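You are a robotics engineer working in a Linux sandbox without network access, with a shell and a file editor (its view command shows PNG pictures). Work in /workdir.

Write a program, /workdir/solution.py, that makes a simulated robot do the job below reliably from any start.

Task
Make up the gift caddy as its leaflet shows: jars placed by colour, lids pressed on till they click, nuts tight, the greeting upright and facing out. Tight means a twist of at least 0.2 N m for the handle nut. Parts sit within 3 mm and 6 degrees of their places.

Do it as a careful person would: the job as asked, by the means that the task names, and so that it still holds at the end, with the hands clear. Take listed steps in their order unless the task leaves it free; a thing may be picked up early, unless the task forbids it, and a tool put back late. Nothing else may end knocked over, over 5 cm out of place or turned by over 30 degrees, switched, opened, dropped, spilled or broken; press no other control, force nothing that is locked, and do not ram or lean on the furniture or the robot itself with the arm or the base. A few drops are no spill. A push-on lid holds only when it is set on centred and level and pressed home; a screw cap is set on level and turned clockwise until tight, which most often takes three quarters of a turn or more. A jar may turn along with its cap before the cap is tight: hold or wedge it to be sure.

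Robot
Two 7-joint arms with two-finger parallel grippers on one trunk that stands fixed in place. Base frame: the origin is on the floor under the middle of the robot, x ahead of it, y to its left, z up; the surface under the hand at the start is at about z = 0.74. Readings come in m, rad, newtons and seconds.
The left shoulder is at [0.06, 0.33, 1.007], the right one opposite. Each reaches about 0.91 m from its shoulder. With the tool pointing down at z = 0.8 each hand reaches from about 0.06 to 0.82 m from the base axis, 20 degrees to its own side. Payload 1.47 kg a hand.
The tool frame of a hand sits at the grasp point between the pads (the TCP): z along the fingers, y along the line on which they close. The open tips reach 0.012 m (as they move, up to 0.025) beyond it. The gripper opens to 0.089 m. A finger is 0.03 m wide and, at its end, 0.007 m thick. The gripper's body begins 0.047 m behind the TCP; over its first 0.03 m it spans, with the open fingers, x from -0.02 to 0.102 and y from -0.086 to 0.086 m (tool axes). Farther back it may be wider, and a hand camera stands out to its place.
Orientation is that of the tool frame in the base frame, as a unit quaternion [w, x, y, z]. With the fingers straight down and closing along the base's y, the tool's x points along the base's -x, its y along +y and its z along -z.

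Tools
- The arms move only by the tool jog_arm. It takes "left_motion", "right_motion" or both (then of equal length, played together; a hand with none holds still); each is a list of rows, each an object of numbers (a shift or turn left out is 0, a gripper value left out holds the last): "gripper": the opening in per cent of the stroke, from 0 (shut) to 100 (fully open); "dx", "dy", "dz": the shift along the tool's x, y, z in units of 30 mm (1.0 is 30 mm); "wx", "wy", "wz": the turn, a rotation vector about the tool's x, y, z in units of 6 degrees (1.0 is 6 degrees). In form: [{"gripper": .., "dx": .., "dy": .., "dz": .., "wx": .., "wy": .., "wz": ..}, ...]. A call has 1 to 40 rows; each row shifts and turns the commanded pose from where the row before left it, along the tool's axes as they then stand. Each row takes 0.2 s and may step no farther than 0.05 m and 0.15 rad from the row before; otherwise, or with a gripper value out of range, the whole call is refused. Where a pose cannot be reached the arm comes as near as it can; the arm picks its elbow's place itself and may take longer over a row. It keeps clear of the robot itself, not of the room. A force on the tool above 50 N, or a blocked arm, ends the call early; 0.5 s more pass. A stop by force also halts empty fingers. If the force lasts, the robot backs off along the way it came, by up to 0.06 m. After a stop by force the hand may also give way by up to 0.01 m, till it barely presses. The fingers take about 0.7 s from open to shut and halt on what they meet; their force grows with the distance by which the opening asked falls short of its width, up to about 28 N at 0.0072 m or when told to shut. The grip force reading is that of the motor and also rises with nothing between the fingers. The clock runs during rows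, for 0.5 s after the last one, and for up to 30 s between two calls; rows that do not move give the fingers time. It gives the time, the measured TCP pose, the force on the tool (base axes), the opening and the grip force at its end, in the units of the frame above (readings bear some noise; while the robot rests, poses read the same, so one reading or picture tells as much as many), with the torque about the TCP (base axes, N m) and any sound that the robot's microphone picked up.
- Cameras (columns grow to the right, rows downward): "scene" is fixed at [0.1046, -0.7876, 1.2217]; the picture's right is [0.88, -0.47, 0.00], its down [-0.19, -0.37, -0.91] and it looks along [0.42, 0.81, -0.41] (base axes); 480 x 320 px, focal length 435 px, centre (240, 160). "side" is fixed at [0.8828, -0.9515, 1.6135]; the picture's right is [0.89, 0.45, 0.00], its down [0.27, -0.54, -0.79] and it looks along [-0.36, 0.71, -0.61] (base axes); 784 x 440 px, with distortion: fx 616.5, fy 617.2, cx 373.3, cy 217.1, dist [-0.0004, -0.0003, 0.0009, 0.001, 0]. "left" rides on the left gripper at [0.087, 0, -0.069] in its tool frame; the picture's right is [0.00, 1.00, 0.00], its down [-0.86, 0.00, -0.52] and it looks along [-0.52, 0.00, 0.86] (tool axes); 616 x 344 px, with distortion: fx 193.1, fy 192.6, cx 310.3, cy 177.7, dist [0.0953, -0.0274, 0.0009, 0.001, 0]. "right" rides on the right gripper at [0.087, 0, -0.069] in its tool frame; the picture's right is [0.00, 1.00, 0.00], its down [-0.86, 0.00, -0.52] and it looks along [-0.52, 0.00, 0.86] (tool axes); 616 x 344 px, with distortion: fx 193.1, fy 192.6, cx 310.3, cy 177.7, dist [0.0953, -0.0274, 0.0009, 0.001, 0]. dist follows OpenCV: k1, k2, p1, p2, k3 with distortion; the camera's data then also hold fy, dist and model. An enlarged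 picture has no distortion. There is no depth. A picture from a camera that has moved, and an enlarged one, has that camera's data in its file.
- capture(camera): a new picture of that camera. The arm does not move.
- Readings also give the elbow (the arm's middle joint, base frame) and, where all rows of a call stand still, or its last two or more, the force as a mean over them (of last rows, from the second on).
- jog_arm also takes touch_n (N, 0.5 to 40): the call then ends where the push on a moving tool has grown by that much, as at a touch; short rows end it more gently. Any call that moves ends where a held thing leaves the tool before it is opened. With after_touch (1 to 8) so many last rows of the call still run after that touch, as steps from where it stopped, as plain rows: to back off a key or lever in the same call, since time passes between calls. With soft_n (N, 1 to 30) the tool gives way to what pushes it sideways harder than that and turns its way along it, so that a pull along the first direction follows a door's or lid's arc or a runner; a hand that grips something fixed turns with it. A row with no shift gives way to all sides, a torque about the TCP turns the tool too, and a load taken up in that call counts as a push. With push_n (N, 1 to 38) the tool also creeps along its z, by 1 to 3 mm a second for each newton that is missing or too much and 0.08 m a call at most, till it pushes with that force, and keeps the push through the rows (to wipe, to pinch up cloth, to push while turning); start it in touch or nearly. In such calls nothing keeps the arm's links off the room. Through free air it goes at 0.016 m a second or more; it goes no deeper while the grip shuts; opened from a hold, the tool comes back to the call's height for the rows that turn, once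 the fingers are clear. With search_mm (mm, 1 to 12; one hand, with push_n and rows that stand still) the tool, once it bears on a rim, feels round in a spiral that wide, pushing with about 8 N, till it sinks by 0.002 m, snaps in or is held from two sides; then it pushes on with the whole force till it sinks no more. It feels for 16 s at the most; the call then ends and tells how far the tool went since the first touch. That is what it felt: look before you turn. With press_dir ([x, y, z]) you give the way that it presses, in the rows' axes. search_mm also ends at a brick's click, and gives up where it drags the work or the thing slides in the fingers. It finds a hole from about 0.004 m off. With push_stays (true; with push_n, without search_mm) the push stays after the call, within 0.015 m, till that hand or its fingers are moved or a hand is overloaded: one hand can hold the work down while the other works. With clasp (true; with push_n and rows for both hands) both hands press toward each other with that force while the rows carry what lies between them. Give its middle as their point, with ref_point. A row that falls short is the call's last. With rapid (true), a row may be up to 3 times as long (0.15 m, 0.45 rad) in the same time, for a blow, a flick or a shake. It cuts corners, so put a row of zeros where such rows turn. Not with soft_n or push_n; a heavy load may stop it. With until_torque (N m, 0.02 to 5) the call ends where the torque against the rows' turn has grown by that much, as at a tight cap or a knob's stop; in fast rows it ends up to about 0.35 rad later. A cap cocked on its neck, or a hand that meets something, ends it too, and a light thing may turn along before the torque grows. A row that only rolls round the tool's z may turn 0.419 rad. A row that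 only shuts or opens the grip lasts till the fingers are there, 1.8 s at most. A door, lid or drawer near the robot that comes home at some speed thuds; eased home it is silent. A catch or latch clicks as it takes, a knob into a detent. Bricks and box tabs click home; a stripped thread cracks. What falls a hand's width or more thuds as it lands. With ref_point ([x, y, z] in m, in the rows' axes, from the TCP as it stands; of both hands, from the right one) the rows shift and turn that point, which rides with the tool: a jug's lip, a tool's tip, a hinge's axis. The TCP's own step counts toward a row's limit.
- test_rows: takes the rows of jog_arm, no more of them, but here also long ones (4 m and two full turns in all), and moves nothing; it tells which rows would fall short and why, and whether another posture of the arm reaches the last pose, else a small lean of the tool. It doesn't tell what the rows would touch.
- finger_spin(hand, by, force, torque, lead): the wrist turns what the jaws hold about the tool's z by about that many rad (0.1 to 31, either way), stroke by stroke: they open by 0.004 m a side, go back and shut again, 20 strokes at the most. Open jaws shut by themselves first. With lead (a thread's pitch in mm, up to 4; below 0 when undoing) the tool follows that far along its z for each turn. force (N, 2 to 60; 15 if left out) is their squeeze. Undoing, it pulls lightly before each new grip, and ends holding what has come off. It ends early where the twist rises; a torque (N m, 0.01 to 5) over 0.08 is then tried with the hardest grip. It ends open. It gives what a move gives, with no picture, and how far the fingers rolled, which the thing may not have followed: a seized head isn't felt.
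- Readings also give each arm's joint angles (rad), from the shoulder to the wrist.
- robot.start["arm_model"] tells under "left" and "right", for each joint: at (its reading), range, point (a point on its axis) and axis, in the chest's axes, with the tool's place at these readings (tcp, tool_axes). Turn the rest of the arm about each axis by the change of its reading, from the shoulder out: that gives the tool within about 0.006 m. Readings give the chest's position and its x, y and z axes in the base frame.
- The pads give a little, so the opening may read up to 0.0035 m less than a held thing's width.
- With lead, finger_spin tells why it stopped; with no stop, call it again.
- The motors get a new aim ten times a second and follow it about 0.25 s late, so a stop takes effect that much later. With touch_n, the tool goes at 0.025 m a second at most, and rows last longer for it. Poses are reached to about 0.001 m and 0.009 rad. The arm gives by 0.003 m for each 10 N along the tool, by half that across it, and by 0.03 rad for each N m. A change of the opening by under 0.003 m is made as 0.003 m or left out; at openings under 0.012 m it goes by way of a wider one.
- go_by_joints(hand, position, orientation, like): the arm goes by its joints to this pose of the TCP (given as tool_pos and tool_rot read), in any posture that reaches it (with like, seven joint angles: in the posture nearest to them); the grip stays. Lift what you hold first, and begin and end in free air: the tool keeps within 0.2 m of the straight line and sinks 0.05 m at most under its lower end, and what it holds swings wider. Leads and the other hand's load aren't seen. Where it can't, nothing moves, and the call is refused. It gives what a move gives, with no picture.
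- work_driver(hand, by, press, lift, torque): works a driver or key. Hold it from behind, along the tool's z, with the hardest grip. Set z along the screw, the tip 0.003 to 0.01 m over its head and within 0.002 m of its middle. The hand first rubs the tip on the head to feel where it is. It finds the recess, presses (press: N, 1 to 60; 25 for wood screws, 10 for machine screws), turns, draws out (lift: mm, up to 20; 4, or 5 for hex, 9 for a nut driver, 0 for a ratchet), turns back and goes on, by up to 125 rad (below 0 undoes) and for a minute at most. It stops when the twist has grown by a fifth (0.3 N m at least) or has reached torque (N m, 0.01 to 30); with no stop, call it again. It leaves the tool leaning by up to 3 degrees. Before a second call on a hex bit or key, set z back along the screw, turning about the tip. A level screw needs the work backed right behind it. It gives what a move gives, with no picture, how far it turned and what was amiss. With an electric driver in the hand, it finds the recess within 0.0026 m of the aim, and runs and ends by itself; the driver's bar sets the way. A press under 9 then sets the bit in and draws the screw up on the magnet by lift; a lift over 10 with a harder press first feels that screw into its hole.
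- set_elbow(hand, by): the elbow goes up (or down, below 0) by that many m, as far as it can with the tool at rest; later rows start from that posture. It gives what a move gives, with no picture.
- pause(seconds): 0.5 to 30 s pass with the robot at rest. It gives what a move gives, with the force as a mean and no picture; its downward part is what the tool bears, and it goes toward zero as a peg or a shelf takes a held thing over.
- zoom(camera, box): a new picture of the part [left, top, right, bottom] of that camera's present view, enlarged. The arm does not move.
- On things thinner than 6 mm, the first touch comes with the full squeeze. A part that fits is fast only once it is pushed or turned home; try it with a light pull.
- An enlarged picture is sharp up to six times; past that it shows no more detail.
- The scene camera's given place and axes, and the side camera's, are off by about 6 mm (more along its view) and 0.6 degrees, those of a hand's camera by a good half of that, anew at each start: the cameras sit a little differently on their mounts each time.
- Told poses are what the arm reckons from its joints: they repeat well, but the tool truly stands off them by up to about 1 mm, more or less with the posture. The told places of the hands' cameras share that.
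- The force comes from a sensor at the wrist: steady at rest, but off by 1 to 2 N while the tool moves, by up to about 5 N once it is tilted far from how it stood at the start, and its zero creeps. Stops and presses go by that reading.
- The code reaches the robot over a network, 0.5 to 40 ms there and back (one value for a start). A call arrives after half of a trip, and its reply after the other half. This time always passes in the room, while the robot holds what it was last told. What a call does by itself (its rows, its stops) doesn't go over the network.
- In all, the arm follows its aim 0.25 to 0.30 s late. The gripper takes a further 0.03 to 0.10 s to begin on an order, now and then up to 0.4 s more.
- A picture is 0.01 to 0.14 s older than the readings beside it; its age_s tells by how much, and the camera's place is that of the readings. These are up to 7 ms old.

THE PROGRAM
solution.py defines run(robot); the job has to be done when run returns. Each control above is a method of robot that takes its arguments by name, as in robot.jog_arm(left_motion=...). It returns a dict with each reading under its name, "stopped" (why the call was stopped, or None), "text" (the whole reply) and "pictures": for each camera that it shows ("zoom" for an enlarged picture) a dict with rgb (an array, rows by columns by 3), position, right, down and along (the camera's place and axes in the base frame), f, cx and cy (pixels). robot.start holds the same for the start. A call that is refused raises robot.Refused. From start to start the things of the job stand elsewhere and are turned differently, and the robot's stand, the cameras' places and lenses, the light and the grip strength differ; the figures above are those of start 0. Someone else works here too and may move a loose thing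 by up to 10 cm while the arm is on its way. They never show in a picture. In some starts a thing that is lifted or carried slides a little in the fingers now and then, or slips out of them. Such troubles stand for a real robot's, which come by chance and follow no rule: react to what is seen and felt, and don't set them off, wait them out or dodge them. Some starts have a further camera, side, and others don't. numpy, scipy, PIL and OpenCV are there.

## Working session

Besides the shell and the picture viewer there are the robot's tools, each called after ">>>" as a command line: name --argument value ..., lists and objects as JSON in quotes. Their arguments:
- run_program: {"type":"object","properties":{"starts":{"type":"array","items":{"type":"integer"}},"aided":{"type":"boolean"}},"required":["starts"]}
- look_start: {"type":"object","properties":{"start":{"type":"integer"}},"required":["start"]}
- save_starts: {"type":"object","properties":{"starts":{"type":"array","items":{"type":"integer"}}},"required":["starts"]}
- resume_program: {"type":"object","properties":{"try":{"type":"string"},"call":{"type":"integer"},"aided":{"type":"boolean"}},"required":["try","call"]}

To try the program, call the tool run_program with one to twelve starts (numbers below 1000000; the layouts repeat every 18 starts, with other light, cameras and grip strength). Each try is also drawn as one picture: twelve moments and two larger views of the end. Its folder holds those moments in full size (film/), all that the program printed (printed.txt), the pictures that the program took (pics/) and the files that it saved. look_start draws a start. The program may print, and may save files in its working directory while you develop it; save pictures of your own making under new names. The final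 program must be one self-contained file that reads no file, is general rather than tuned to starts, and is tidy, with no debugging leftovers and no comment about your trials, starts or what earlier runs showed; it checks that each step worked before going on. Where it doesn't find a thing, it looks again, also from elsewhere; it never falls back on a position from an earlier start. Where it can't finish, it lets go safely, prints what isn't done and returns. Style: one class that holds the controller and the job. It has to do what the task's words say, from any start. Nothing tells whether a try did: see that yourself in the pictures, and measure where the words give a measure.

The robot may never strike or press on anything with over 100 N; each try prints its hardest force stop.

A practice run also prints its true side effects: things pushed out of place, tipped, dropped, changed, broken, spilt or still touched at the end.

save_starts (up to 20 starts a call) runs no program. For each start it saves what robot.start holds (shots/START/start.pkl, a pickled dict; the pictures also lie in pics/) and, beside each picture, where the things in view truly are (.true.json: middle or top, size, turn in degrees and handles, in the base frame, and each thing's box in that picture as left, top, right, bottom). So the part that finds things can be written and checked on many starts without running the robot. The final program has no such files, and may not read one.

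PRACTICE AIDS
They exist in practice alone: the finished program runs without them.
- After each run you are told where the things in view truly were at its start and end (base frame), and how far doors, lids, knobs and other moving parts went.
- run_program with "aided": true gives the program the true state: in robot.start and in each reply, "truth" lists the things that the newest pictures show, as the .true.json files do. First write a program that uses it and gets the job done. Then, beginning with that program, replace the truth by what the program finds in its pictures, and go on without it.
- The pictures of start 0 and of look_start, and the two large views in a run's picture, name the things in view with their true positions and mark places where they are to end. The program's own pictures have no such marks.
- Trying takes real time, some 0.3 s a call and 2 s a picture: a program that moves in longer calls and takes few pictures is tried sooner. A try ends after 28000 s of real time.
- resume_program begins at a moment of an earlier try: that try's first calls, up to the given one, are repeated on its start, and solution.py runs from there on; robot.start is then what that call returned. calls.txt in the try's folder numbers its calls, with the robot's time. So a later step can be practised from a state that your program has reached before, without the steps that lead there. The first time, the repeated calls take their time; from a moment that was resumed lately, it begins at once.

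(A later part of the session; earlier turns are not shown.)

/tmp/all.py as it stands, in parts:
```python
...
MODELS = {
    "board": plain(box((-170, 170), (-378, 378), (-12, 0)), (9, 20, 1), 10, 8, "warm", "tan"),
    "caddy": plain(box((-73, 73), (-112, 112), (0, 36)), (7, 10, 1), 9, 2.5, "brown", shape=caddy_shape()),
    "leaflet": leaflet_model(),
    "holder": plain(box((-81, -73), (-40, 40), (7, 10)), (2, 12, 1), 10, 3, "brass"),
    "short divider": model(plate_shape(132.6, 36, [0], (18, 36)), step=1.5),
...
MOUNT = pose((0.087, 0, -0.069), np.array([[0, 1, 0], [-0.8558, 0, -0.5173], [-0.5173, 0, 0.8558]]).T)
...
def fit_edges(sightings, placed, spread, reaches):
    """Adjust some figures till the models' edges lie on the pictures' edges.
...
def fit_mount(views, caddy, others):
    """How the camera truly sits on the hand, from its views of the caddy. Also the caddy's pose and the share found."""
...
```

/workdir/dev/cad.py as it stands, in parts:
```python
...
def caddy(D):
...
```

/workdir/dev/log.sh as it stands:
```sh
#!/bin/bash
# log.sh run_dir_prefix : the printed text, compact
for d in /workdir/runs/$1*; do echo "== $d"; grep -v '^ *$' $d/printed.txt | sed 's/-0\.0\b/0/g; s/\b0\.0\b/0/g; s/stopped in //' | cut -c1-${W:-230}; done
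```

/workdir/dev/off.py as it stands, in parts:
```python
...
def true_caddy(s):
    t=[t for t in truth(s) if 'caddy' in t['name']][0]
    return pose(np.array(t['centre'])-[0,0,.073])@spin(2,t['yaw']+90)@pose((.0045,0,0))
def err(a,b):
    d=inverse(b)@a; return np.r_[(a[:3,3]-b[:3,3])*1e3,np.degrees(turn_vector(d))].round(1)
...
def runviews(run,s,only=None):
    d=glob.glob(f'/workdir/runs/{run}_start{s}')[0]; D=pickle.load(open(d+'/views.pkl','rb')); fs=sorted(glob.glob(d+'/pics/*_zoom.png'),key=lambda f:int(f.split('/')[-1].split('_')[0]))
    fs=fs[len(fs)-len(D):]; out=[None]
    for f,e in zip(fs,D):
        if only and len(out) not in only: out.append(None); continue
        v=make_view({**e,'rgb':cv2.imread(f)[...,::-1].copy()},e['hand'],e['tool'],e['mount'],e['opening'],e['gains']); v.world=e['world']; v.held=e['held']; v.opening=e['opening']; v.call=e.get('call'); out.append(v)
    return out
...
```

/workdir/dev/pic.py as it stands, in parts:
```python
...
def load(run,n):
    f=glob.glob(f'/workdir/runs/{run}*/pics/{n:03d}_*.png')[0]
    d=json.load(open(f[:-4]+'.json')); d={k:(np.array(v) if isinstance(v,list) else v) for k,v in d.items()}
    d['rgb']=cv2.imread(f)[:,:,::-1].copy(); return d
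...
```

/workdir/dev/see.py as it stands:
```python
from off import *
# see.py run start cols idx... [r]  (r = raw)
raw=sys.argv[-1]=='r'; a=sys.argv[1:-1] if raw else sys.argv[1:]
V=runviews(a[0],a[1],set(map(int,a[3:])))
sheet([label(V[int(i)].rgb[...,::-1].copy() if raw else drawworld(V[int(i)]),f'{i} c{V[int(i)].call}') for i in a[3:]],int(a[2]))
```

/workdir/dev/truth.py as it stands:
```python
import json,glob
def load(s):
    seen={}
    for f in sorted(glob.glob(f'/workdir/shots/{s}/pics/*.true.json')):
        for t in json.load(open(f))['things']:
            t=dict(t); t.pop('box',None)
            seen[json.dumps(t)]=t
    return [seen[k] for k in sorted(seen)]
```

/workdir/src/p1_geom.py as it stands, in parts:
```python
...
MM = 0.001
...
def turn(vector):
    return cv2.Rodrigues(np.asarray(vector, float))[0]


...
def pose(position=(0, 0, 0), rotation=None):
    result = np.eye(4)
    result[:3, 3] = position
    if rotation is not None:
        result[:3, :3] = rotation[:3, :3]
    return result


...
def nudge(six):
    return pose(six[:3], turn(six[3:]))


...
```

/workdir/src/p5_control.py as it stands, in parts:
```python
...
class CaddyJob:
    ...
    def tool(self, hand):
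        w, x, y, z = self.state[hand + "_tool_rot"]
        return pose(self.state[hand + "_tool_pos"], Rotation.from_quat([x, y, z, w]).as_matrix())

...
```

>>> run_program --starts '[3,5,8,10,13,14,22,32]' --aided true

```text
start 3: the program ran to its end; ended at 826 s after 486 calls; force stops 0; side effects: none; picture: runs/022_start3/film.png
truly, at the start (base frame, m): gift caddy middle [0.57, 0.12, 0.825], turned -90.0 degrees; long divider middle [0.67, -0.14, 0.77], turned -90.0 degrees; short divider middle [0.605, -0.12, 0.77], turned -90.0 degrees; short divider middle [0.54, -0.12, 0.77], turned -90.0 degrees; plain roll jar middle [0.588, 0.369, 0.782], turned -90.0 degrees; plain roll jar middle [0.684, 0.489, 0.782], turned 13.0 degrees; seaweed roll jar middle [0.673, 0.283, 0.782], turned -90.0 degrees; seaweed roll jar middle [0.588, 0.455, 0.782], turned -90.0 degrees; chilli roll jar middle [0.588, 0.283, 0.782], turned -90.0 degrees; chilli roll jar middle [0.712, 0.405, 0.782], turned 26.0 degrees; carrying bar middle [0.425, 0.12, 0.758], turned -90.0 degrees; greeting plaque middle [0.465, -0.08, 0.774], turned -90.0 degrees; handle nut middle [0.387, -0.118, 0.759], turned 131.0 degrees; handle nut middle [0.392, -0.184, 0.759], turned -124.0 degrees; jar lid middle [0.372, 0.362, 0.758], turned -15.0 degrees; jar lid middle [0.503, 0.455, 0.759], turned -90.0 degrees
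truly, at the end (base frame, m): gift caddy middle [0.571, 0.12, 0.825], turned -90.0 degrees; long divider middle [0.575, 0.12, 0.778], turned -90.0 degrees; short divider middle [0.575, 0.154, 0.778], turned 180.0 degrees; short divider middle [0.575, 0.086, 0.778], turned 180.0 degrees; plain roll jar middle [0.541, 0.188, 0.79], turned -50.0 degrees; plain roll jar middle [0.663, 0.409, 0.782], turned 29.0 degrees; seaweed roll jar middle [0.541, 0.12, 0.79], turned -144.0 degrees; seaweed roll jar middle [0.586, 0.374, 0.782], turned -76.0 degrees; chilli roll jar middle [0.541, 0.052, 0.79], turned -80.0 degrees; chilli roll jar middle [0.783, 0.4, 0.766], turned 89.0 degrees; carrying bar middle [0.425, 0.12, 0.758], turned -90.0 degrees; greeting plaque middle [0.585, 0.045, 0.79], turned -7.0 degrees; handle nut middle [0.479, -0.024, 0.759], turned 128.0 degrees; handle nut middle [0.502, -0.06, 0.759], turned -120.0 degrees; jar lid middle [0.372, 0.362, 0.758], turned -15.0 degrees; jar lid middle [0.503, 0.455, 0.759], turned -90.0 degrees

start 5: the program ran to its end; ended at 876 s after 517 calls; force stops 0; side effects: none; picture: runs/022_start5/film.png
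truly, at the start (base frame, m): gift caddy middle [0.45, -0.003, 0.825], turned -89.0 degrees; long divider middle [0.57, -0.24, 0.77], turned -90.0 degrees; short divider middle [0.505, -0.22, 0.77], turned -90.0 degrees; short divider middle [0.44, -0.22, 0.77], turned -90.0 degrees; plain roll jar middle [0.488, 0.269, 0.782], turned -90.0 degrees; plain roll jar middle [0.573, 0.355, 0.782], turned -90.0 degrees; seaweed roll jar middle [0.573, 0.183, 0.782], turned -90.0 degrees; seaweed roll jar middle [0.495, 0.38, 0.782], turned -154.0 degrees; chilli roll jar middle [0.488, 0.183, 0.782], turned -90.0 degrees; chilli roll jar middle [0.599, 0.278, 0.782], turned -98.0 degrees; carrying bar middle [0.309, 0.014, 0.758], turned -83.0 degrees; greeting plaque middle [0.365, -0.18, 0.774], turned -90.0 degrees; handle nut middle [0.318, -0.267, 0.759], turned 176.0 degrees; handle nut middle [0.33, -0.355, 0.759], turned 43.0 degrees; jar lid middle [0.291, 0.298, 0.759], turned -107.0 degrees; jar lid middle [0.398, 0.392, 0.759], turned -136.0 degrees
truly, at the end (base frame, m): gift caddy middle [0.45, -0.003, 0.825], turned -89.0 degrees; long divider middle [0.454, -0.003, 0.778], turned -89.0 degrees; short divider middle [0.454, -0.036, 0.778], turned -179.0 degrees; short divider middle [0.453, 0.031, 0.778], turned 1.0 degrees; plain roll jar middle [0.418, 0.063, 0.79], turned -179.0 degrees; plain roll jar middle [0.552, 0.275, 0.782], turned -106.0 degrees; seaweed roll jar middle [0.42, -0.003, 0.79], turned -162.0 degrees; seaweed roll jar middle [0.478, 0.303, 0.782], turned -168.0 degrees; chilli roll jar middle [0.421, -0.073, 0.79], turned -164.0 degrees; chilli roll jar middle [0.676, 0.278, 0.766], turned -90.0 degrees; carrying bar middle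 [0.297, 0.027, 0.758], turned -58.0 degrees; greeting plaque middle [0.489, -0.071, 0.776], turned 1.0 degrees; handle nut middle [0.446, -0.13, 0.759], turned 50.0 degrees; handle nut middle [0.406, -0.204, 0.759], turned 35.0 degrees; jar lid middle [0.291, 0.298, 0.759], turned -107.0 degrees; jar lid middle [0.402, 0.33, 0.759], turned -131.0 degrees

start 8: the program ran to its end; ended at 369 s after 187 calls; force stops 0; side effects: none; picture: runs/022_start8/film.png
truly, at the start (base frame, m): gift caddy middle [0.57, 0.02, 0.825], turned -90.0 degrees; long divider middle [0.67, -0.24, 0.77], turned -90.0 degrees; short divider middle [0.605, -0.22, 0.77], turned -90.0 degrees; short divider middle [0.54, -0.22, 0.77], turned -90.0 degrees; plain roll jar middle [0.588, 0.269, 0.782], turned -90.0 degrees; plain roll jar middle [0.675, 0.397, 0.782], turned 113.0 degrees; seaweed roll jar middle [0.673, 0.183, 0.782], turned -90.0 degrees; seaweed roll jar middle [0.588, 0.355, 0.782], turned -90.0 degrees; chilli roll jar middle [0.588, 0.183, 0.782], turned -90.0 degrees; chilli roll jar middle [0.673, 0.269, 0.782], turned -90.0 degrees; carrying bar middle [0.425, 0.02, 0.758], turned -90.0 degrees; greeting plaque middle [0.465, -0.18, 0.774], turned -90.0 degrees; handle nut middle [0.418, -0.261, 0.759], turned 95.0 degrees; handle nut middle [0.388, -0.371, 0.75], turned -16.0 degrees; jar lid middle [0.405, 0.252, 0.759], turned 5.0 degrees; jar lid middle [0.522, 0.406, 0.757], turned 93.0 degrees
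truly, at the end (base frame, m): gift caddy middle [0.57, 0.02, 0.825], turned -90.0 degrees; long divider middle [0.67, -0.24, 0.77], turned -90.0 degrees; short divider middle [0.605, -0.22, 0.77], turned -90.0 degrees; short divider middle [0.54, -0.22, 0.77], turned -90.0 degrees; plain roll jar middle [0.588, 0.269, 0.782], turned -90.0 degrees; plain roll jar middle [0.675, 0.397, 0.782], turned 113.0 degrees; seaweed roll jar middle [0.673, 0.183, 0.782], turned -90.0 degrees; seaweed roll jar middle [0.588, 0.355, 0.782], turned -90.0 degrees; chilli roll jar middle [0.588, 0.183, 0.782], turned -90.0 degrees; chilli roll jar middle [0.673, 0.269, 0.782], turned -90.0 degrees; carrying bar middle [0.425, 0.02, 0.758], turned -90.0 degrees; greeting plaque middle [0.465, -0.18, 0.774], turned -90.0 degrees; handle nut middle [0.418, -0.261, 0.759], turned 95.0 degrees; handle nut middle [0.388, -0.371, 0.75], turned -16.0 degrees; jar lid middle [0.405, 0.252, 0.759], turned 5.0 degrees; jar lid middle [0.522, 0.406, 0.757], turned 93.0 degrees

start 10: the program ran to its end; ended at 684 s after 412 calls; force stops 0; side effects: none; picture: runs/022_start10/film.png
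truly, at the start (base frame, m): gift caddy middle [0.57, 0.02, 0.825], turned -90.0 degrees; long divider middle [0.67, -0.24, 0.77], turned -90.0 degrees; short divider middle [0.605, -0.22, 0.77], turned -90.0 degrees; short divider middle [0.54, -0.22, 0.77], turned -90.0 degrees; plain roll jar middle [0.588, 0.269, 0.782], turned -90.0 degrees; plain roll jar middle [0.673, 0.355, 0.782], turned -90.0 degrees; seaweed roll jar middle [0.673, 0.183, 0.782], turned -90.0 degrees; seaweed roll jar middle [0.6, 0.357, 0.782], turned 109.0 degrees; chilli roll jar middle [0.588, 0.183, 0.782], turned -90.0 degrees; chilli roll jar middle [0.662, 0.26, 0.782], turned 119.0 degrees; carrying bar middle [0.43, 0.004, 0.758], turned 108.0 degrees; greeting plaque middle [0.465, -0.18, 0.774], turned -90.0 degrees; handle nut middle [0.403, -0.212, 0.759], turned -36.0 degrees; handle nut middle [0.487, -0.264, 0.759], turned -143.0 degrees; jar lid middle [0.401, 0.257, 0.759], turned -179.0 degrees; jar lid middle [0.514, 0.406, 0.757], turned -172.0 degrees
truly, at the end (base frame, m): gift caddy middle [0.571, 0.02, 0.825], turned -90.0 degrees; long divider middle [0.67, -0.241, 0.77], turned -90.0 degrees; short divider middle [0.575, 0.054, 0.778], turned -180.0 degrees; short divider middle [0.575, -0.013, 0.778], turned 180.0 degrees; plain roll jar middle [0.588, 0.269, 0.782], turned -90.0 degrees; plain roll jar middle [0.651, 0.349, 0.778], turned -13.0 degrees; seaweed roll jar middle [0.639, 0.172, 0.777], turned 157.0 degrees; seaweed roll jar middle [0.6, 0.357, 0.782], turned 109.0 degrees; chilli roll jar middle [0.587, 0.184, 0.782], turned -91.0 degrees; chilli roll jar middle [0.656, 0.254, 0.782], turned 119.0 degrees; carrying bar middle [0.563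, 0.025, 0.802], turned 112.0 degrees; greeting plaque middle [0.542, -0.047, 0.779], turned 36.0 degrees; handle nut middle [0.452, -0.128, 0.759], turned -133.0 degrees; handle nut middle [0.517, -0.124, 0.759], turned -104.0 degrees; jar lid middle [0.401, 0.257, 0.759], turned -179.0 degrees; jar lid middle [0.514, 0.406, 0.757], turned -172.0 degrees

start 13: the program ran to its end; ended at 884 s after 560 calls; force stops 0; side effects: none; picture: runs/022_start13/film.png
truly, at the start (base frame, m): gift caddy middle [0.62, 0.02, 0.825], turned -90.0 degrees; long divider middle [0.72, -0.24, 0.77], turned -90.0 degrees; short divider middle [0.655, -0.22, 0.77], turned -90.0 degrees; short divider middle [0.59, -0.22, 0.77], turned -90.0 degrees; plain roll jar middle [0.638, 0.269, 0.782], turned -90.0 degrees; plain roll jar middle [0.761, 0.465, 0.766], turned -5.0 degrees; seaweed roll jar middle [0.723, 0.183, 0.782], turned -90.0 degrees; seaweed roll jar middle [0.638, 0.355, 0.782], turned -90.0 degrees; chilli roll jar middle [0.638, 0.183, 0.782], turned -90.0 degrees; chilli roll jar middle [0.761, 0.316, 0.782], turned -1.0 degrees; carrying bar middle [0.508, 0.009, 0.758], turned -91.0 degrees; greeting plaque middle [0.515, -0.18, 0.774], turned -90.0 degrees; handle nut middle [0.522, -0.271, 0.759], turned 81.0 degrees; handle nut middle [0.526, -0.332, 0.759], turned -123.0 degrees; jar lid middle [0.468, 0.269, 0.759], turned -90.0 degrees; jar lid middle [0.553, 0.355, 0.759], turned -90.0 degrees
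truly, at the end (base frame, m): gift caddy middle [0.619, 0.022, 0.825], turned -90.0 degrees; long divider middle [0.545, 0.562, 0.758], turned 0.0 degrees; short divider middle [0.624, -0.012, 0.778], turned 180.0 degrees; short divider middle [0.624, 0.056, 0.778], turned 180.0 degrees; plain roll jar middle [0.68, 0.327, 0.782], turned -58.0 degrees; plain roll jar middle [0.761, 0.465, 0.766], turned -5.0 degrees; seaweed roll jar middle [0.723, 0.183, 0.782], turned -90.0 degrees; seaweed roll jar middle [0.602, 0.364, 0.778], turned -164.0 degrees; chilli roll jar middle [0.637, 0.183, 0.782], turned -90.0 degrees; chilli roll jar middle [0.761, 0.316, 0.782], turned -1.0 degrees; carrying bar middle [0.637, -0.036, 0.8], turned 36.0 degrees; greeting plaque middle [0.581, -0.041, 0.778], turned -2.0 degrees; handle nut middle [0.582, -0.135, 0.764], turned 53.0 degrees; handle nut middle [0.586, -0.159, 0.761], turned -152.0 degrees; jar lid middle [0.613, 0.019, 0.767], turned 54.0 degrees; jar lid middle [0.553, 0.355, 0.759], turned -90.0 degrees

start 14: the program ran to its end; ended at 911 s after 525 calls; force stops 0; side effects: none; picture: runs/022_start14/film.png
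truly, at the start (base frame, m): gift caddy middle [0.509, 0.114, 0.825], turned -90.0 degrees; long divider middle [0.61, -0.145, 0.77], turned -90.0 degrees; short divider middle [0.545, -0.125, 0.77], turned -90.0 degrees; short divider middle [0.48, -0.126, 0.77], turned -90.0 degrees; plain roll jar middle [0.525, 0.364, 0.782], turned -90.0 degrees; plain roll jar middle [0.634, 0.458, 0.782], turned 130.0 degrees; seaweed roll jar middle [0.611, 0.278, 0.782], turned -90.0 degrees; seaweed roll jar middle [0.524, 0.45, 0.782], turned -90.0 degrees; chilli roll jar middle [0.526, 0.278, 0.782], turned -90.0 degrees; chilli roll jar middle [0.61, 0.364, 0.782], turned -90.0 degrees; carrying bar middle [0.364, 0.114, 0.758], turned -90.0 degrees; greeting plaque middle [0.405, -0.086, 0.774], turned -90.0 degrees; handle nut middle [0.343, -0.185, 0.759], turned 135.0 degrees; handle nut middle [0.408, -0.24, 0.759], turned -59.0 degrees; jar lid middle [0.355, 0.362, 0.759], turned -90.0 degrees; jar lid middle [0.439, 0.449, 0.759], turned -90.0 degrees
truly, at the end (base frame, m): gift caddy middle [0.509, 0.114, 0.825], turned -90.0 degrees; long divider middle [0.514, 0.114, 0.778], turned -90.0 degrees; short divider middle [0.514, 0.148, 0.778], turned -180.0 degrees; short divider middle [0.514, 0.08, 0.778], turned -180.0 degrees; plain roll jar middle [0.48, 0.182, 0.79], turned -51.0 degrees; plain roll jar middle [0.74, 0.466, 0.766], turned 89.0 degrees; seaweed roll jar middle [0.48, 0.114, 0.79], turned -148.0 degrees; seaweed roll jar middle [0.524, 0.45, 0.782], turned -90.0 degrees; chilli roll jar middle [0.48, 0.047, 0.79], turned 164.0 degrees; chilli roll jar middle [0.587, 0.298, 0.782], turned -83.0 degrees; carrying bar middle [0.366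, 0.12, 0.758], turned -92.0 degrees; greeting plaque middle [0.523, 0.042, 0.791], turned -4.0 degrees; handle nut middle [0.415, -0.2, 0.759], turned 138.0 degrees; handle nut middle [0.508, -0.056, 0.759], turned 171.0 degrees; jar lid middle [0.378, 0.335, 0.759], turned -69.0 degrees; jar lid middle [0.439, 0.449, 0.759], turned -90.0 degrees

start 22: the program ran to its end; ended at 832 s after 487 calls; force stops 0; side effects: none; picture: runs/022_start22/film.png
truly, at the start (base frame, m): gift caddy middle [0.52, 0.02, 0.825], turned -90.0 degrees; long divider middle [0.62, -0.24, 0.77], turned -90.0 degrees; short divider middle [0.555, -0.22, 0.77], turned -90.0 degrees; short divider middle [0.49, -0.22, 0.77], turned -90.0 degrees; plain roll jar middle [0.538, 0.269, 0.782], turned -90.0 degrees; plain roll jar middle [0.623, 0.355, 0.782], turned -90.0 degrees; seaweed roll jar middle [0.623, 0.183, 0.782], turned -90.0 degrees; seaweed roll jar middle [0.553, 0.345, 0.782], turned -173.0 degrees; chilli roll jar middle [0.538, 0.183, 0.782], turned -90.0 degrees; chilli roll jar middle [0.623, 0.269, 0.782], turned -90.0 degrees; carrying bar middle [0.313, -0.034, 0.752], turned -90.0 degrees; greeting plaque middle [0.415, -0.18, 0.774], turned -90.0 degrees; handle nut middle [0.368, -0.255, 0.759], turned 111.0 degrees; handle nut middle [0.345, -0.32, 0.759], turned 125.0 degrees; jar lid middle [0.368, 0.269, 0.759], turned -90.0 degrees; jar lid middle [0.453, 0.355, 0.759], turned -90.0 degrees
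truly, at the end (base frame, m): gift caddy middle [0.521, 0.02, 0.825], turned -90.0 degrees; long divider middle [0.525, 0.02, 0.778], turned -90.0 degrees; short divider middle [0.524, -0.013, 0.778], turned -180.0 degrees; short divider middle [0.525, 0.054, 0.778], turned -180.0 degrees; plain roll jar middle [0.491, 0.09, 0.79], turned 158.0 degrees; plain roll jar middle [0.511, 0.253, 0.778], turned 24.0 degrees; seaweed roll jar middle [0.488, 0.016, 0.79], turned -166.0 degrees; seaweed roll jar middle [0.537, 0.366, 0.782], turned -169.0 degrees; chilli roll jar middle [0.492, -0.048, 0.79], turned -66.0 degrees; chilli roll jar middle [0.602, 0.2, 0.782], turned -84.0 degrees; carrying bar middle [0.598, 0.04, 0.794], turned 2.0 degrees; greeting plaque middle [0.533, -0.057, 0.791], turned -3.0 degrees; handle nut middle [0.459, -0.129, 0.762], turned 119.0 degrees; handle nut middle [0.462, -0.153, 0.759], turned 136.0 degrees; jar lid middle [0.368, 0.269, 0.759], turned -90.0 degrees; jar lid middle [0.453, 0.355, 0.759], turned -90.0 degrees

start 32: the program ran to its end; ended at 898 s after 522 calls; force stops 0; side effects: none; picture: runs/022_start32/film.png
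truly, at the start (base frame, m): gift caddy middle [0.509, 0.115, 0.825], turned -90.0 degrees; long divider middle [0.61, -0.145, 0.77], turned -90.0 degrees; short divider middle [0.545, -0.125, 0.77], turned -90.0 degrees; short divider middle [0.48, -0.126, 0.77], turned -90.0 degrees; plain roll jar middle [0.525, 0.364, 0.782], turned -90.0 degrees; plain roll jar middle [0.634, 0.459, 0.782], turned 130.0 degrees; seaweed roll jar middle [0.61, 0.278, 0.782], turned -90.0 degrees; seaweed roll jar middle [0.524, 0.45, 0.782], turned -90.0 degrees; chilli roll jar middle [0.525, 0.278, 0.782], turned -90.0 degrees; chilli roll jar middle [0.61, 0.364, 0.782], turned -90.0 degrees; carrying bar middle [0.364, 0.114, 0.758], turned -90.0 degrees; greeting plaque middle [0.405, -0.086, 0.774], turned -90.0 degrees; handle nut middle [0.343, -0.185, 0.759], turned 136.0 degrees; handle nut middle [0.408, -0.24, 0.759], turned -59.0 degrees; jar lid middle [0.355, 0.363, 0.759], turned -90.0 degrees; jar lid middle [0.439, 0.449, 0.759], turned -90.0 degrees
truly, at the end (base frame, m): gift caddy middle [0.509, 0.115, 0.825], turned -90.0 degrees; long divider middle [0.513, 0.115, 0.778], turned -90.0 degrees; short divider middle [0.513, 0.148, 0.778], turned -180.0 degrees; short divider middle [0.514, 0.08, 0.778], turned -180.0 degrees; plain roll jar middle [0.479, 0.183, 0.79], turned -56.0 degrees; plain roll jar middle [0.599, 0.462, 0.778], turned 141.0 degrees; seaweed roll jar middle [0.479, 0.114, 0.79], turned -143.0 degrees; seaweed roll jar middle [0.518, 0.369, 0.782], turned -79.0 degrees; chilli roll jar middle [0.48, 0.046, 0.79], turned -54.0 degrees; chilli roll jar middle [0.609, 0.364, 0.782], turned -89.0 degrees; carrying bar middle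 [0.475, 0.139, 0.832], turned -79.0 degrees; greeting plaque middle [0.548, 0.042, 0.776], turned 0.0 degrees; handle nut middle [0.467, -0.012, 0.759], turned 169.0 degrees; handle nut middle [0.456, -0.124, 0.759], turned 11.0 degrees; jar lid middle [0.377, 0.337, 0.759], turned -69.0 degrees; jar lid middle [0.549, 0.185, 0.767], turned -1.0 degrees
```

```bash
cd /workdir; dev/log.sh 022 | grep -E '^==|Looking|TROUBLE|LOOK|SETBACK|Error|CAL' | sed 's/\[[0-9]*\] //g' | cut -c1-200;  dev/log.sh 022 | grep -o 'HELD [^]]*]' | awk '{printf "%s; ", $0}' | cut -c1-3000
```

```text
== /workdir/runs/022_start10
CAL left 0.685078318219291 0.2570565882265948 0
CAL right 0.8470175438596491 0.31973250974516004 0
SETBACK the long divider slipped out
== /workdir/runs/022_start13
CAL left 0.8729729729729729 0.24735790594111282 0
CAL right 0.7764705882352941 0.31980010445613805 0
SETBACK the long divider is not where it was
== /workdir/runs/022_start14
CAL left 0.8704318936877077 0.1784355261907628 0
CAL right 0.840952380952381 0.19249462308386098 0
TROUBLE bar the bar slipped out
TROUBLE nut the fingers missed the nut
== /workdir/runs/022_start22
CAL left 0.890892696122633 0.2371219353104221 0
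CAL right 0.7403451109285127 0.24407029240963818 0
== /workdir/runs/022_start3
CAL left 0.9001814882032668 0.19541109700316472 0
CAL right 0.8793969849246231 0.24381072085579403 0
TROUBLE bar no free way for the right hand
== /workdir/runs/022_start32
CAL left 0.8877917414721723 0.1858417158022383 0
CAL right 0.8852913968547641 0.19690920534292358 0
== /workdir/runs/022_start5
CAL left 0.5865865865865866 0.19063415076450704 0
CAL right 0.8839368616527391 0.17375392720218452 0
== /workdir/runs/022_start8
CAL left 0.8819255222524978 0.25062718741518986 0
CAL right 0.35822401614530774 0.2946953389226877 0
Looking again: the caddy did not show clearly
CAL left 0.8283649503161699 0.24542414451226305 0
CAL right 0.3806646525679758 0.277724087695939 0
Looking again: the caddy did not show clearly
CAL left 0.9080267558528428 0.22481097657367122 0
CAL right 0.428714859437751 0.26678743329766674 0
Looking again: the caddy did not show clearly
CAL left 0.8832781456953642 0.19478340627796784 0
CAL right 0.4032258064516129 0.23412908743480595 0
Looking again: the caddy did not show clearly
    raise RuntimeError("the board and the caddy were not found")
RuntimeError: the board and the caddy were not found
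HELD 0.9 [-0.5 0 0.3 -0.1 -0.2 0.1]; HELD 0.81 [0.9 0 0.9 -0.1 -0.1 0.1]; HELD 0.96 [0.7 0.5 0.7 0 -0.2 0.5]; HELD 0.91 [0.6 0.7 -0.4 0.1 0 0.3]; HELD 0.91 [-0.1 -0.2 0.2 0 -0.1 0.1]; HELD 0.92 [-0.1 0.6 -1.1 0.1 -0.1 0.4]; HELD 0.92 [0 0.2 -0.8 -0.3 -0.7 -0.1]; HELD 0.98 [-1.5 0 0.1 0 0.3 0]; HELD 0.94 [1.5 0.2 0.2 -0.2 -0.2 -0.1]; HELD 0.9 [-0.3 -0.3 -2.1 0 -1.0 -0.1]; HELD 0.93 [-0.1 0 0.1 -0.1 -0.3 0]; HELD 0.87 [0.3 -0.1 2.3 0.4 0.6 0]; HELD 0.92 [-0.2 0.1 -2.4 0 -0.6 0]; HELD 0.92 [-0.1 0 -0.1 0 -0.2 0]; HELD 0.89 [0.3 -0.1 2.4 0.1 0.8 0]; HELD 0.91 [-0.2 0 -2.1 -0.1 -0.6 0.1]; HELD 0.91 [0 0.1 -0.2 0 -0.1 -0.1]; HELD 0.87 [0.2 0 2.3 0.1 0.7 0]; HELD 0.9 [-0.2 0 -2.3 -0.1 -0.5 0]; HELD 0.91 [-0.1 0 -0.1 0 -0.2 0]; HELD 0.87 [0.3 0.1 2.3 0 0.7 0]; HELD 0.93 [-0.1 -0.1 -2.3 0 -0.5 0]; HELD 0.92 [-0.1 0 -0.1 0 -0.2 0]; HELD 0.85 [0.3 0 2.4 0 0.6 0]; HELD 0.93 [-0.1 -0.1 -2.2 0 -0.4 0]; HELD 0.92 [-0.1 0.1 0 0 -0.3 0]; HELD 0.87 [0.2 -0.1 2.2 0.1 0.7 0]; HELD 0.92 [-0.2 0.1 -2.3 -0.1 -0.7 0]; HELD 0.9 [-0.1 0 -0.1 0 -0.1 0]; HELD 0.86 [0.3 -0.1 2.6 0.1 0.8 0]; HELD 0.94 [4.2 0.1 -2.0 -0.1 -1.1 0]; HELD 0.95 [0.5 0 0.7 0 0.6 0]; HELD 0.95 [-10.8 -0.1 -6.8 -0.1 -27.9 0.1]; HELD 0.87 [1.7 -0.3 -6.6 0.1 2.2 0.1]; HELD 0.86 [0.5 0 -0.8 0 -0.5 0]; HELD 0.89 [0.5 0.2 -0.1 -0.2 -0.2 0.2]; HELD 0.87 [0.7 0.2 -0.1 -0.2 -0.2 0.2]; HELD 0.91 [0.1 0 -0.5 0.1 -0.3 0.2]; HELD 0.93 [0 0 -0.3 -0.1 0 0]; HELD 0.73 [0 0.4 0.1 -0.1 -0.4 0]; HELD 0.79 [-0.4 0.3 1.0 -0.1 -0.3 0]; HELD 0.76 [-0.4 0.3 0.7 0 -0.3 0]; HELD 0.96 [-0.3 0.4 2.3 0.1 -0.4 0]; HELD 0.96 [-0.1 0 0 0 0 0]; HELD 0.9 [0.2 0.3 0.3 0.2 -0.1 0.1]; HELD 0.97 [-1.0 0.3 -0.4 0.2 0.1 0]; HELD 0.98 [0.8 -0.1 0.1 -0.1 -0.1 0]; HELD 0.74 [-0.7 0.2 -0.4 0 -0.3 0]; HELD 0.8 [0.2 0.1 -1.0 0 -0.6 0]; HELD 0.66 [-0.1 0.1 2.2 0 -0.3 0];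 HELD 0.72 [0.1 0 -0.1 0 0 0]; HELD 0.9 [-0.1 0.2 0 0 -0.1 0.1]; HELD 0.88 [-0.6 0.3 -0.4 0 -0.3 0]; HELD 1.0 [-0.1 0 -1.2 0.3 0.3 0.2]; HELD 0.93 [0 0.2 -0.2 -0.1 -0.3 -0.1]; HELD 0.73 [-0.8 -0.1 0.5 -0.2 0.2 0]; HELD 0.77 [-0.2 -0.3 -0.3 0 -0.6 0]; HELD 0.82 [0 -0.1 -0.9 -0.1 -0.7 0]; HELD 0.9 [-0.4 0.3 0.2 0 0 0.2]; HELD 0.88 [0.5 0.3 -0.3 0 0.2 0.2]; HELD 0.99 [-0.1 0.3 0 0 0.1 0.2]; HELD 0.98 [-0.1 0.2 -0.8 -0.2 -0.4 -0.1]; HELD 0.87 [0.3 -0.2 -0.9 -0.1 -0.6 0]; HELD 0.75 [-0.5 -0.2 1.3 0.1 0.4 0]; HELD 0.83 [0.3 -0.1 0.4 -0.2 -0.1 0]; HELD 0.82 [0.3 -0.1 -0.7 -0.1 -0.5 0]; HELD 0.86 [-0.8 0 -0.6 -0.1 -0.2 0]; HELD 0.85 [-0.1 0 0 -0.1 -0.2 0]; HELD 1.0 [0.3 -0.1 0 0 -0.2 0]; HELD 0.89 [0.1 0 -0.1 -0.1 0.2 0]; HELD 0.66 [-0.8 0.6 0.1 0.1 -0.1 0]; HELD 0.62 [-0.9 0.6 -0.1 0 -0.3 0]; HELD 0.85 [0.1 1.2 -0.5 0.2 0.1 0]; HELD 0.78 [-1.8 -0.1 3.6 0 -0.2 0]; HELD 0.8 [0.1 0 0 0 0 0]; HELD 0.67 [1.0 0.9 -0.8 0.3 -0.2 0]; 
```

```bash
cd /workdir/dev; python3 see.py 022 8 3 1 8 9 10 11 12
```

```text
(no output)
```

View /workdir/dev/a.png

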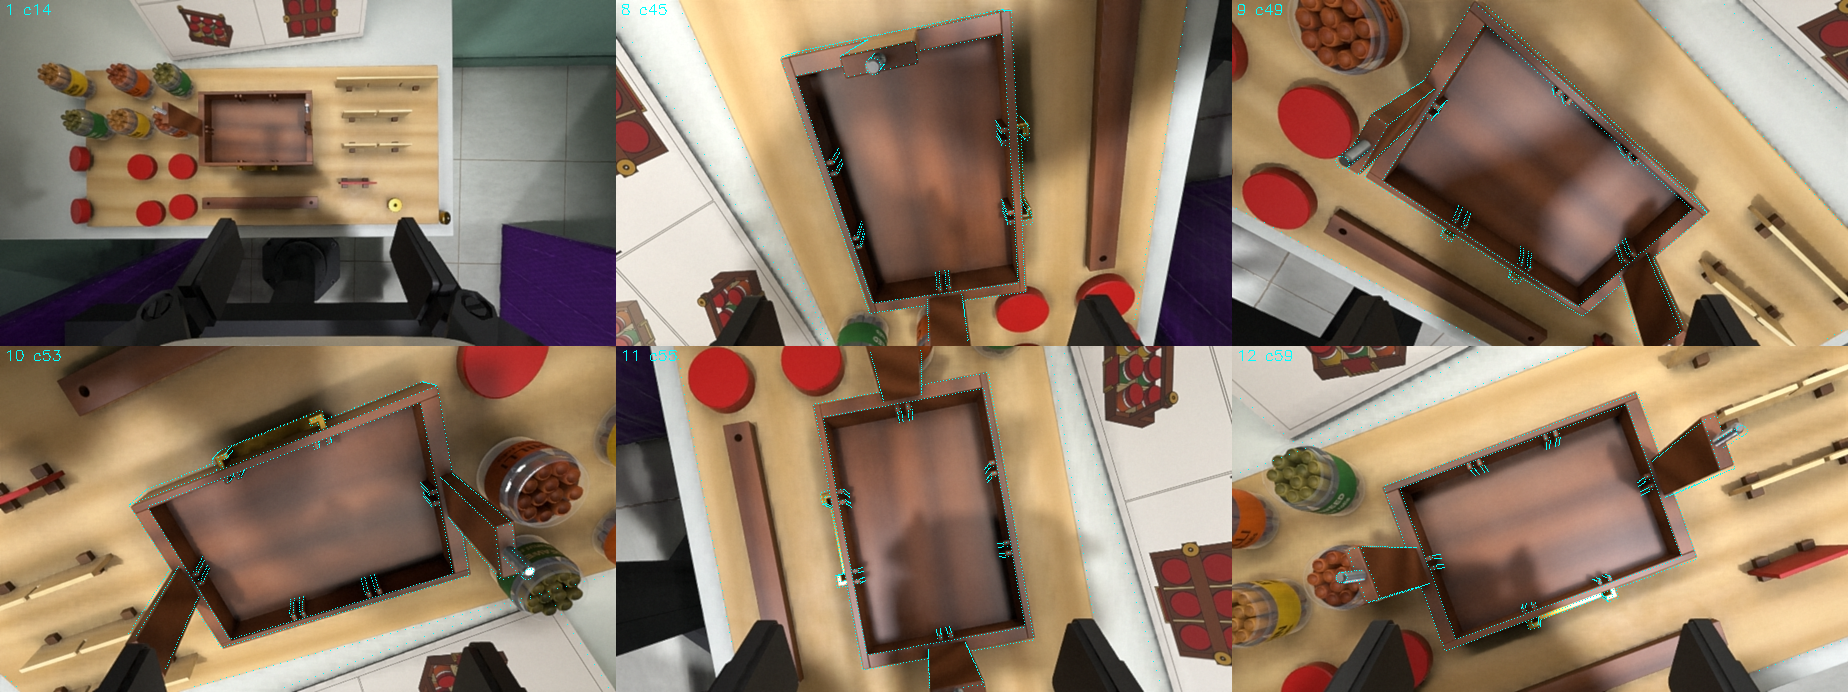

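```bash
cd /workdir/dev; cat > t.py <<'EOF'
from off import *
import off
def fm(views,caddy,reaches,sp=1):
    def solved(f): return MOUNT@nudge(f[:6]),caddy@nudge(f[6:])
    def placed(f):
        m,fr=solved(f); return [(v.tool@m,fr) for v in views]
    spread=np.r_[np.full(3,4*MM),np.full(3,0.012),8*MM*sp,8*MM*sp,0.02*MM,0.001,0.001,0.03*sp]
    f,found=fit_edges([(v,MODELS['caddy'],[]) for v in views],placed,spread,reaches)
    print((f*1e3).round(1),found.round(2))
for run,s,idx in (('022',8,[1,8,9,10,11,12]),('022',5,[2,3,4,5,6,7]),('022',10,[2,3,4,5,6,7])):
    V=runviews(run,s,set(idx)); vs=[V[i] for i in idx]; c=vs[-1].world['caddy']
    fm(vs,c,(7,6,5,4,3,2,1,.5,.3)); fm(vs,c,(7,7,7,7,6,6,5,5,4,4,3,2,1,.5,.3)); fm(vs,c,(7,6,5,4,3,2,1,.5,.3),.03)
import pickle
L=pickle.load(open('/workdir/runs/022_start8/log.pkl','rb'))
for n,name,k,r in L:
    if 44<=n<=52: print(n,name,r.get('clock'),r.get('stopped'),r.get('right_tool_pos'),r.get('right_joint angles'))
EOF
python3 t.py
```

```text
[ 0.8  0.9  0.   2.  -6.2  6.4  0.7 -0.   0.  -1.3 -1.6  1.6] [0.81 0.84 0.85 0.88 0.36 0.63]
[ 0.8  0.9  0.   2.  -6.2  6.4  0.7 -0.   0.  -1.3 -1.6  1.6] [0.82 0.84 0.85 0.88 0.36 0.63]
[ 0.8  0.8  0.1  1.5 -6.5  7.4  0.7 -0.1  0.  -1.5 -1.5  0.2] [0.82 0.84 0.85 0.88 0.35 0.62]
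[ 3.9  2.6 -1.6 -4.2 -6.   3.2 -5.   0.3  0.  -2.5  0.3 -4. ] [0.78 0.73 0.86 0.79 0.59 0.7 ]
[ 3.9  2.6 -1.6 -4.2 -6.   3.1 -5.   0.3  0.  -2.5  0.3 -4. ] [0.78 0.73 0.86 0.79 0.59 0.7 ]
[ 1.1 -1.7 -3.  -9.2 -5.2 -3.1 -1.1  0.3 -0.  -0.3 -1.  -0.3] [0.87 0.32 0.9  0.35 0.36 0.26]
[-0.2 -0.  -1.7 -3.1  5.7 -3.7  0.1 -2.1 -0.   1.5  1.  -1. ] [0.84 0.85 0.69 0.86 0.83 0.9 ]
[-0.2 -0.  -1.7 -3.2  5.7 -3.7  0.1 -2.1 -0.   1.5  1.  -1. ] [0.85 0.85 0.68 0.86 0.83 0.9 ]
[-0.2  0.1 -1.5 -2.7  5.7 -3.9  0.2 -1.9 -0.   1.8  0.8 -0.6] [0.84 0.85 0.7  0.86 0.85 0.9 ]
44 go_by_joints 89.5 None [0.5687, -0.0175, 0.975] [0.553, 0.436, -0.005, 1.436, 0.005, 1.269, 2.292]
45 zoom None None None None
46 jog_arm 92.2 None [0.5878, 0.0119, 0.9775] [0.464, 0.572, 0.164, 1.229, -0.089, 1.347, 1.26]
47 jog_arm 95.7 None [0.6039, 0.0439, 0.9749] [0.408, 0.747, 0.361, 0.984, -0.243, 1.443, 0.014]
48 go_by_joints 96.9 None [0.6039, 0.0444, 0.9753] [0.595, 0.73, 0.016, 0.976, -0.012, 1.436, -0.087]
49 zoom None None None None
50 jog_arm 99.8 None [0.5704, 0.0392, 0.9771] [0.475, 0.581, 0.229, 1.223, -0.129, 1.351, -1.176]
51 jog_arm 102.7 None [0.5396, 0.0325, 0.9749] [0.349, 0.478, 0.396, 1.415, -0.188, 1.285, -2.032]
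52 go_by_joints 103.9 None [0.5398, 0.0333, 0.975] [0.623, 0.456, 0.033, 1.41, -0.016, 1.278, -2.135]
```

```bash
cd /workdir/dev; cat > t.py <<'EOF'
from off import *
def per(run,s,idx):
    d=f'/workdir/runs/{run}_start{s}'; V=runviews(run,s,set(idx)); vs=[V[i] for i in idx]; c=vs[-1].world['caddy']
    L={n:(name,k,r) for n,name,k,r in pickle.load(open(d+'/log.pkl','rb'))}
    m,c,_=fit_mount(vs,c,[])
    for i,v in zip(idx,vs):
        js=json.load(open(glob.glob(d+f'/pics/{v.call:03d}_zoom.json')[0]))
        told=np.array(js['position'])-(v.tool@MOUNT)[:3,3]
        f,found=fit_edges([(v,MODELS['caddy'],[])],lambda x:[(v.tool@nudge(x)@m,c)],[.003]*3+[.01]*3,(5,4,3,2,1,.5,.3))
        r=L[v.call-1]
        print(i,r[0][:3],js.get('age_s'),'told-mine',(told*1e3).round(1),'fit',(v.tool[:3,:3]@f[:3]*1e3).round(1),(v.tool[:3,:3]@f[3:]*1e3).round(1),found.round(2),np.round(r[2][v.hand+'_joint angles'],2))
per('022',8,[1,8,9,10,11,12]); per('022',5,[2,3,4,5,6,7])
EOF
python3 t.py; cat /workdir/runs/022_start8/pics/055_zoom.json | head -c 900
```

```text
Traceback (most recent call last):
  File "/workdir/dev/t.py", line 12, in <module>
    per('022',8,[1,8,9,10,11,12]); per('022',5,[2,3,4,5,6,7])
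    ~~~^^^^^^^^^^^^^^^^^^^^^^^^^^
  File "/workdir/dev/t.py", line 7, in per
    js=json.load(open(glob.glob(d+f'/pics/{v.call:03d}_zoom.json')[0]))
                      ~~~~~~~~~~~~~~~~~~~~~~~~~~~~~~~~~~~~~~~~~~~~^^^
IndexError: list index out of range
cat: /workdir/runs/022_start8/pics/055_zoom.json: No such file or directory
```

```bash
cd /workdir/dev; ls ../runs/022_start8/pics | grep json | head -18 | tr '\n' ' '; sed -n '50,60p' ../runs/022_start8/calls.txt; sed -i "s#glob.glob(d+f'/pics/{v.call:03d}_zoom.json')\[0\]#sorted(glob.glob(d+'/pics/*_zoom.json'),key=lambda f:int(f.split('/')[-1].split('_')[0]))[i-1]#" t.py; python3 t.py;  cat $(ls ../runs/022_start8/pics/*zoom.json | head -1) | tr -d ' \n' | head -c 900
```

```text
000_left.json 000_right.json 000_scene.json 000_side.json 018_zoom.json 029_zoom.json 035_zoom.json 041_zoom.json 046_zoom.json 049_zoom.json 053_zoom.json 059_zoom.json 064_zoom.json 069_zoom.json 072_zoom.json 077_zoom.json 079_zoom.json 087_zoom.json 50 99.8 s jog_arm
51 102.7 s jog_arm
52 103.9 s go_by_joints
53 103.9 s zoom
54 107.9 s jog_arm
55 108.0 s zoom
56 110.6 s jog_arm
57 113.4 s jog_arm
58 114.5 s go_by_joints
59 114.6 s zoom
60 117.3 s jog_arm
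1 go_ 0.13 told-mine [ 0.7 -0.7  1.4] fit [ 0.8 -0.9 -0. ] [2.9 2.7 0. ] [0.82] [ 0.66 -0.46  0.03  2.37 -0.43  0.85  0.91]
8 go_ 0.121 told-mine [1.2 0.2 1.5] fit [ 1.1 -0.1  0.1] [-0.1  4.5  0.3] [0.86] [ 0.55  0.44 -0.    1.44  0.    1.27  2.29]
9 go_ 0.114 told-mine [ 1.1 -0.4  1.4] fit [-0.1  0.6 -0.3] [-2.   0.2  3.4] [0.85] [ 0.6   0.73  0.02  0.98 -0.01  1.44 -0.09]
10 go_ 0.122 told-mine [ 1.4 -0.2  1.6] fit [ 0.2 -0.5  0.3] [3.2 2.1 2.1] [0.88] [ 0.62  0.46  0.03  1.41 -0.02  1.28 -2.13]
11 jog 0.109 told-mine [ 1.3 -1.   1.7] fit [ 1.5 -1.5  0.1] [ 5.2 -0.7 -1.6] [0.92] [ 0.43  0.19 -0.04  1.92  0.62  0.83 -1.39]
12 go_ 0.115 told-mine [ 0.8 -0.2  1.6] fit [ 0.3 -0.2 -0.8] [-6.5  1.7 -1.1] [0.89] [ 0.83  0.26  0.01  1.82 -0.61  0.95  1.52]
2 jog 0.075 told-mine [ 1.1 -0.4 -1. ] fit [0.7 3.8 1.9] [-2.4  3.5  2. ] [0.87] [ 0.11 -0.79 -0.01  2.62 -0.09  0.78  0.16]
3 go_ 0.067 told-mine [ 1.  -0.9 -0.2] fit [-0.9  0.9 -0.5] [-3.6 -2.8  3.3] [0.79] [ 0.61  0.11  0.02  1.89 -0.    1.15  2.03]
4 jog 0.067 told-mine [ 0.8 -0.5 -0.8] fit [ 1.8  0.3 -0.3] [-0.5  7.   4.1] [0.88] [ 0.5   0.3   0.22  1.65 -0.07  1.2   0.05]
5 jog 0.081 told-mine [ 1.2 -0.2 -0.6] fit [ 0.5 -1.4 -0.1] [6.2 1.6 0.6] [0.86] [ 0.65  0.1   0.12  1.9  -0.02  1.14 -2.02]
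6 jog 0.091 told-mine [ 1.3 -0.2 -0.6] fit [ 0.9  0.2 -1. ] [ 1.9  8.2 -0.4] [0.86] [ 0.43 -0.   -0.04  2.12  0.62  0.99 -1.7 ]
7 jog 0.087 told-mine [ 0.8 -0.4 -0.6] fit [-1.1  1.  -0. ] [-8.  -4.9 -3.5] [0.89] [ 0.89 -0.    0.12  2.12 -0.62  1.    1.7 ]
{"position":[0.4707,-0.1001,1.1718],"right":[0.0017,-1.0,0.0021],"down":[-1.0,-0.0017,0.0027],"along":[-0.0027,-0.0021,-1.0],"f":195.1,"cx":316.2,"cy":182.2,"age_s":0.13}
```

```bash
cd /workdir/dev; cat > t.py <<'EOF'
from off import *
def fm(views,caddy,sp):
    def solved(f): return MOUNT@nudge(f[:6]),caddy@nudge(f[6:12])
    def placed(f):
        m,fr=solved(f); return [(v.tool@m@pose(rotation=turn(f[12+3*i:15+3*i])),fr) for i,v in enumerate(views)]
    spread=np.r_[np.full(3,4*MM),np.full(3,0.012),8*MM,8*MM,0.02*MM,0.001,0.001,0.03,np.tile([sp,sp,sp*.7],len(views))]
    f,found=fit_edges([(v,MODELS['caddy'],[]) for v in views],placed,spread,(7,6,5,4,3,2,1,.5,.3))
    return f,found,solved(f)[1]
for run,s in [('022',8),('022',5),('022',10),('022',3),('022',13),('021',0),('021',4)]:
  V=runviews(run,s,set(range(1,14)))
  for idx in ([2,3,4,5,6,7],[1,8,9,10,11,12]):
    vs=[V[i] for i in idx]; c=V[13].world['caddy'] if s!=8 else V[12].world['caddy']
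    t=time.time(); f0,found0,c0=fm(vs,c,1e-6); f,found,c1=fm(vs,c,.002)
    print(s,(f0[:6]*1e3).round(1),(f[:6]*1e3).round(1),found0.round(2).min(),found.round(2).min(),'res mm',np.hypot(*(f[12:].reshape(-1,3)[:,:2].T*290)).round(1),err(c0,true_caddy(s%18))[:2],err(c1,true_caddy(s%18))[:2],round(time.time()-t))
EOF
python3 t.py
```

```text
8 [-0.3 -5.  -2.5 -4.4  1.2  3.6] [-0.3 -5.  -2.6 -4.2  1.3  3.1] 0.89 0.92 res mm [0.1 0.1 0.1 0.5 0.2 0.3] [0.3 0. ] [ 0.5 -0.1] 2
8 [ 0.8  0.9  0.   2.  -6.2  6.4] [ 1.1  0.6  0.2  1.  -6.1  9.8] 0.36 0.81 res mm [0.8 0.3 0.8 0.5 1.  0.9] [1. 0.] [0.7 0.3] 2
5 [ 3.9  2.4 -1.6 -4.5 -5.8  3.1] [ 1.6  1.6 -1.5 -7.5  1.6  0.4] 0.59 0.79 res mm [1.5 0.5 0.2 0.1 1.  0.6] [-0.4 -1.2] [-0.3 -1. ] 2
5 [-1.2 -0.2 -3.8  0.1 -4.8 -0.4] [-1.1 -0.1 -3.8  0.4 -5.2 -0.6] 0.88 0.89 res mm [0.1 0.2 0.  0.2 0.2 0.1] [-0.3 -0.2] [-0.3 -0.2] 2
10 [-0.2 -0.2 -1.6 -3.4  5.7 -3.5] [ 0.4 -0.5 -1.7 -3.7  3.9 -4.4] 0.67 0.84 res mm [0.5 0.4 0.2 1.  0.7 0.5] [-1.1  0.2] [-0.7 -0.1] 2
10 [-0.3 -1.1  3.6  2.4  1.6  5.1] [-0.3 -0.8  3.7  3.3  1.8  6.1] 0.85 0.84 res mm [0.1 0.3 0.4 0.7 0.1 0.5] [0.8 1.3] [0.8 0.9] 2
3 [-0.3 -0.8 -2.8  2.7 -5.2 -5.8] [-0.1 -0.8 -2.8  2.5 -5.7 -4.5] 0.9 0.91 res mm [0.1 0.3 0.2 0.1 0.3 0.3] [ 0.7 -0.1] [ 0.5 -0. ] 2
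3 [ 2.9 -3.9  4.  -2.1 -0.  -6.9] [ 3.  -4.2  4.  -3.  -0.4 -4.8] 0.88 0.89 res mm [0.1 0.2 0.3 0.3 0.4 0.2] [ 0.5 -0. ] [ 0.8 -0. ] 2
13 [-1.9 -4.3 -7.8 -8.5 -0.3 -1. ] [-1.8 -4.5 -7.8 -8.9 -0.5 -1.6] 0.89 0.9 res mm [0.3 0.3 0.2 0.2 0.1 0.1] [0.2 0.4] [0.3 0.2] 2
13 [ 1.7 -1.6  0.5  2.4 -8.8 -2.4] [ 0.6 -1.8  0.4  2.1 -5.4 -1.7] 0.75 0.87 res mm [0.5 0.5 0.2 0.4 0.3 0.2] [ 0.4 -0.6] [ 0.6 -0.7] 2
0 [-3.7  2.8 -2.4 -7.5  0.2 -4.4] [-3.7  2.5 -2.5 -8.6  0.  -6.6] 0.85 0.89 res mm [0.1 0.5 0.4 0.1 0.4 0.4] [0.5 0.1] [0.8 0.2] 2
0 [ 3.7 -2.  -1.4 -6.6 -2.  11.3] [ 3.5 -1.8 -1.7 -5.5 -0.6  7.3] 0.8 0.87 res mm [0.2 0.4 0.5 0.3 0.5 0.4] [0.9 0.9] [0.9 0.8] 2
4 [ 1.7  1.  -4.9 -3.7 -3.1  2.9] [ 1.2  1.1 -5.  -3.5 -1.6  0.7] 0.88 0.88 res mm [0.4 0.3 0.2 0.1 0.3 0.3] [ 1.4 -0.3] [ 1.5 -0.2] 2
4 [ 2.4  3.5 -2.5 -6.3 -3.9 -2.8] [ 2.2  3.3 -2.3 -6.7 -3.2 -3.3] 0.82 0.8 res mm [0.2 0.2 0.2 0.5 0.1 0.4] [ 1.  -0.3] [ 1.  -0.6] 2
```

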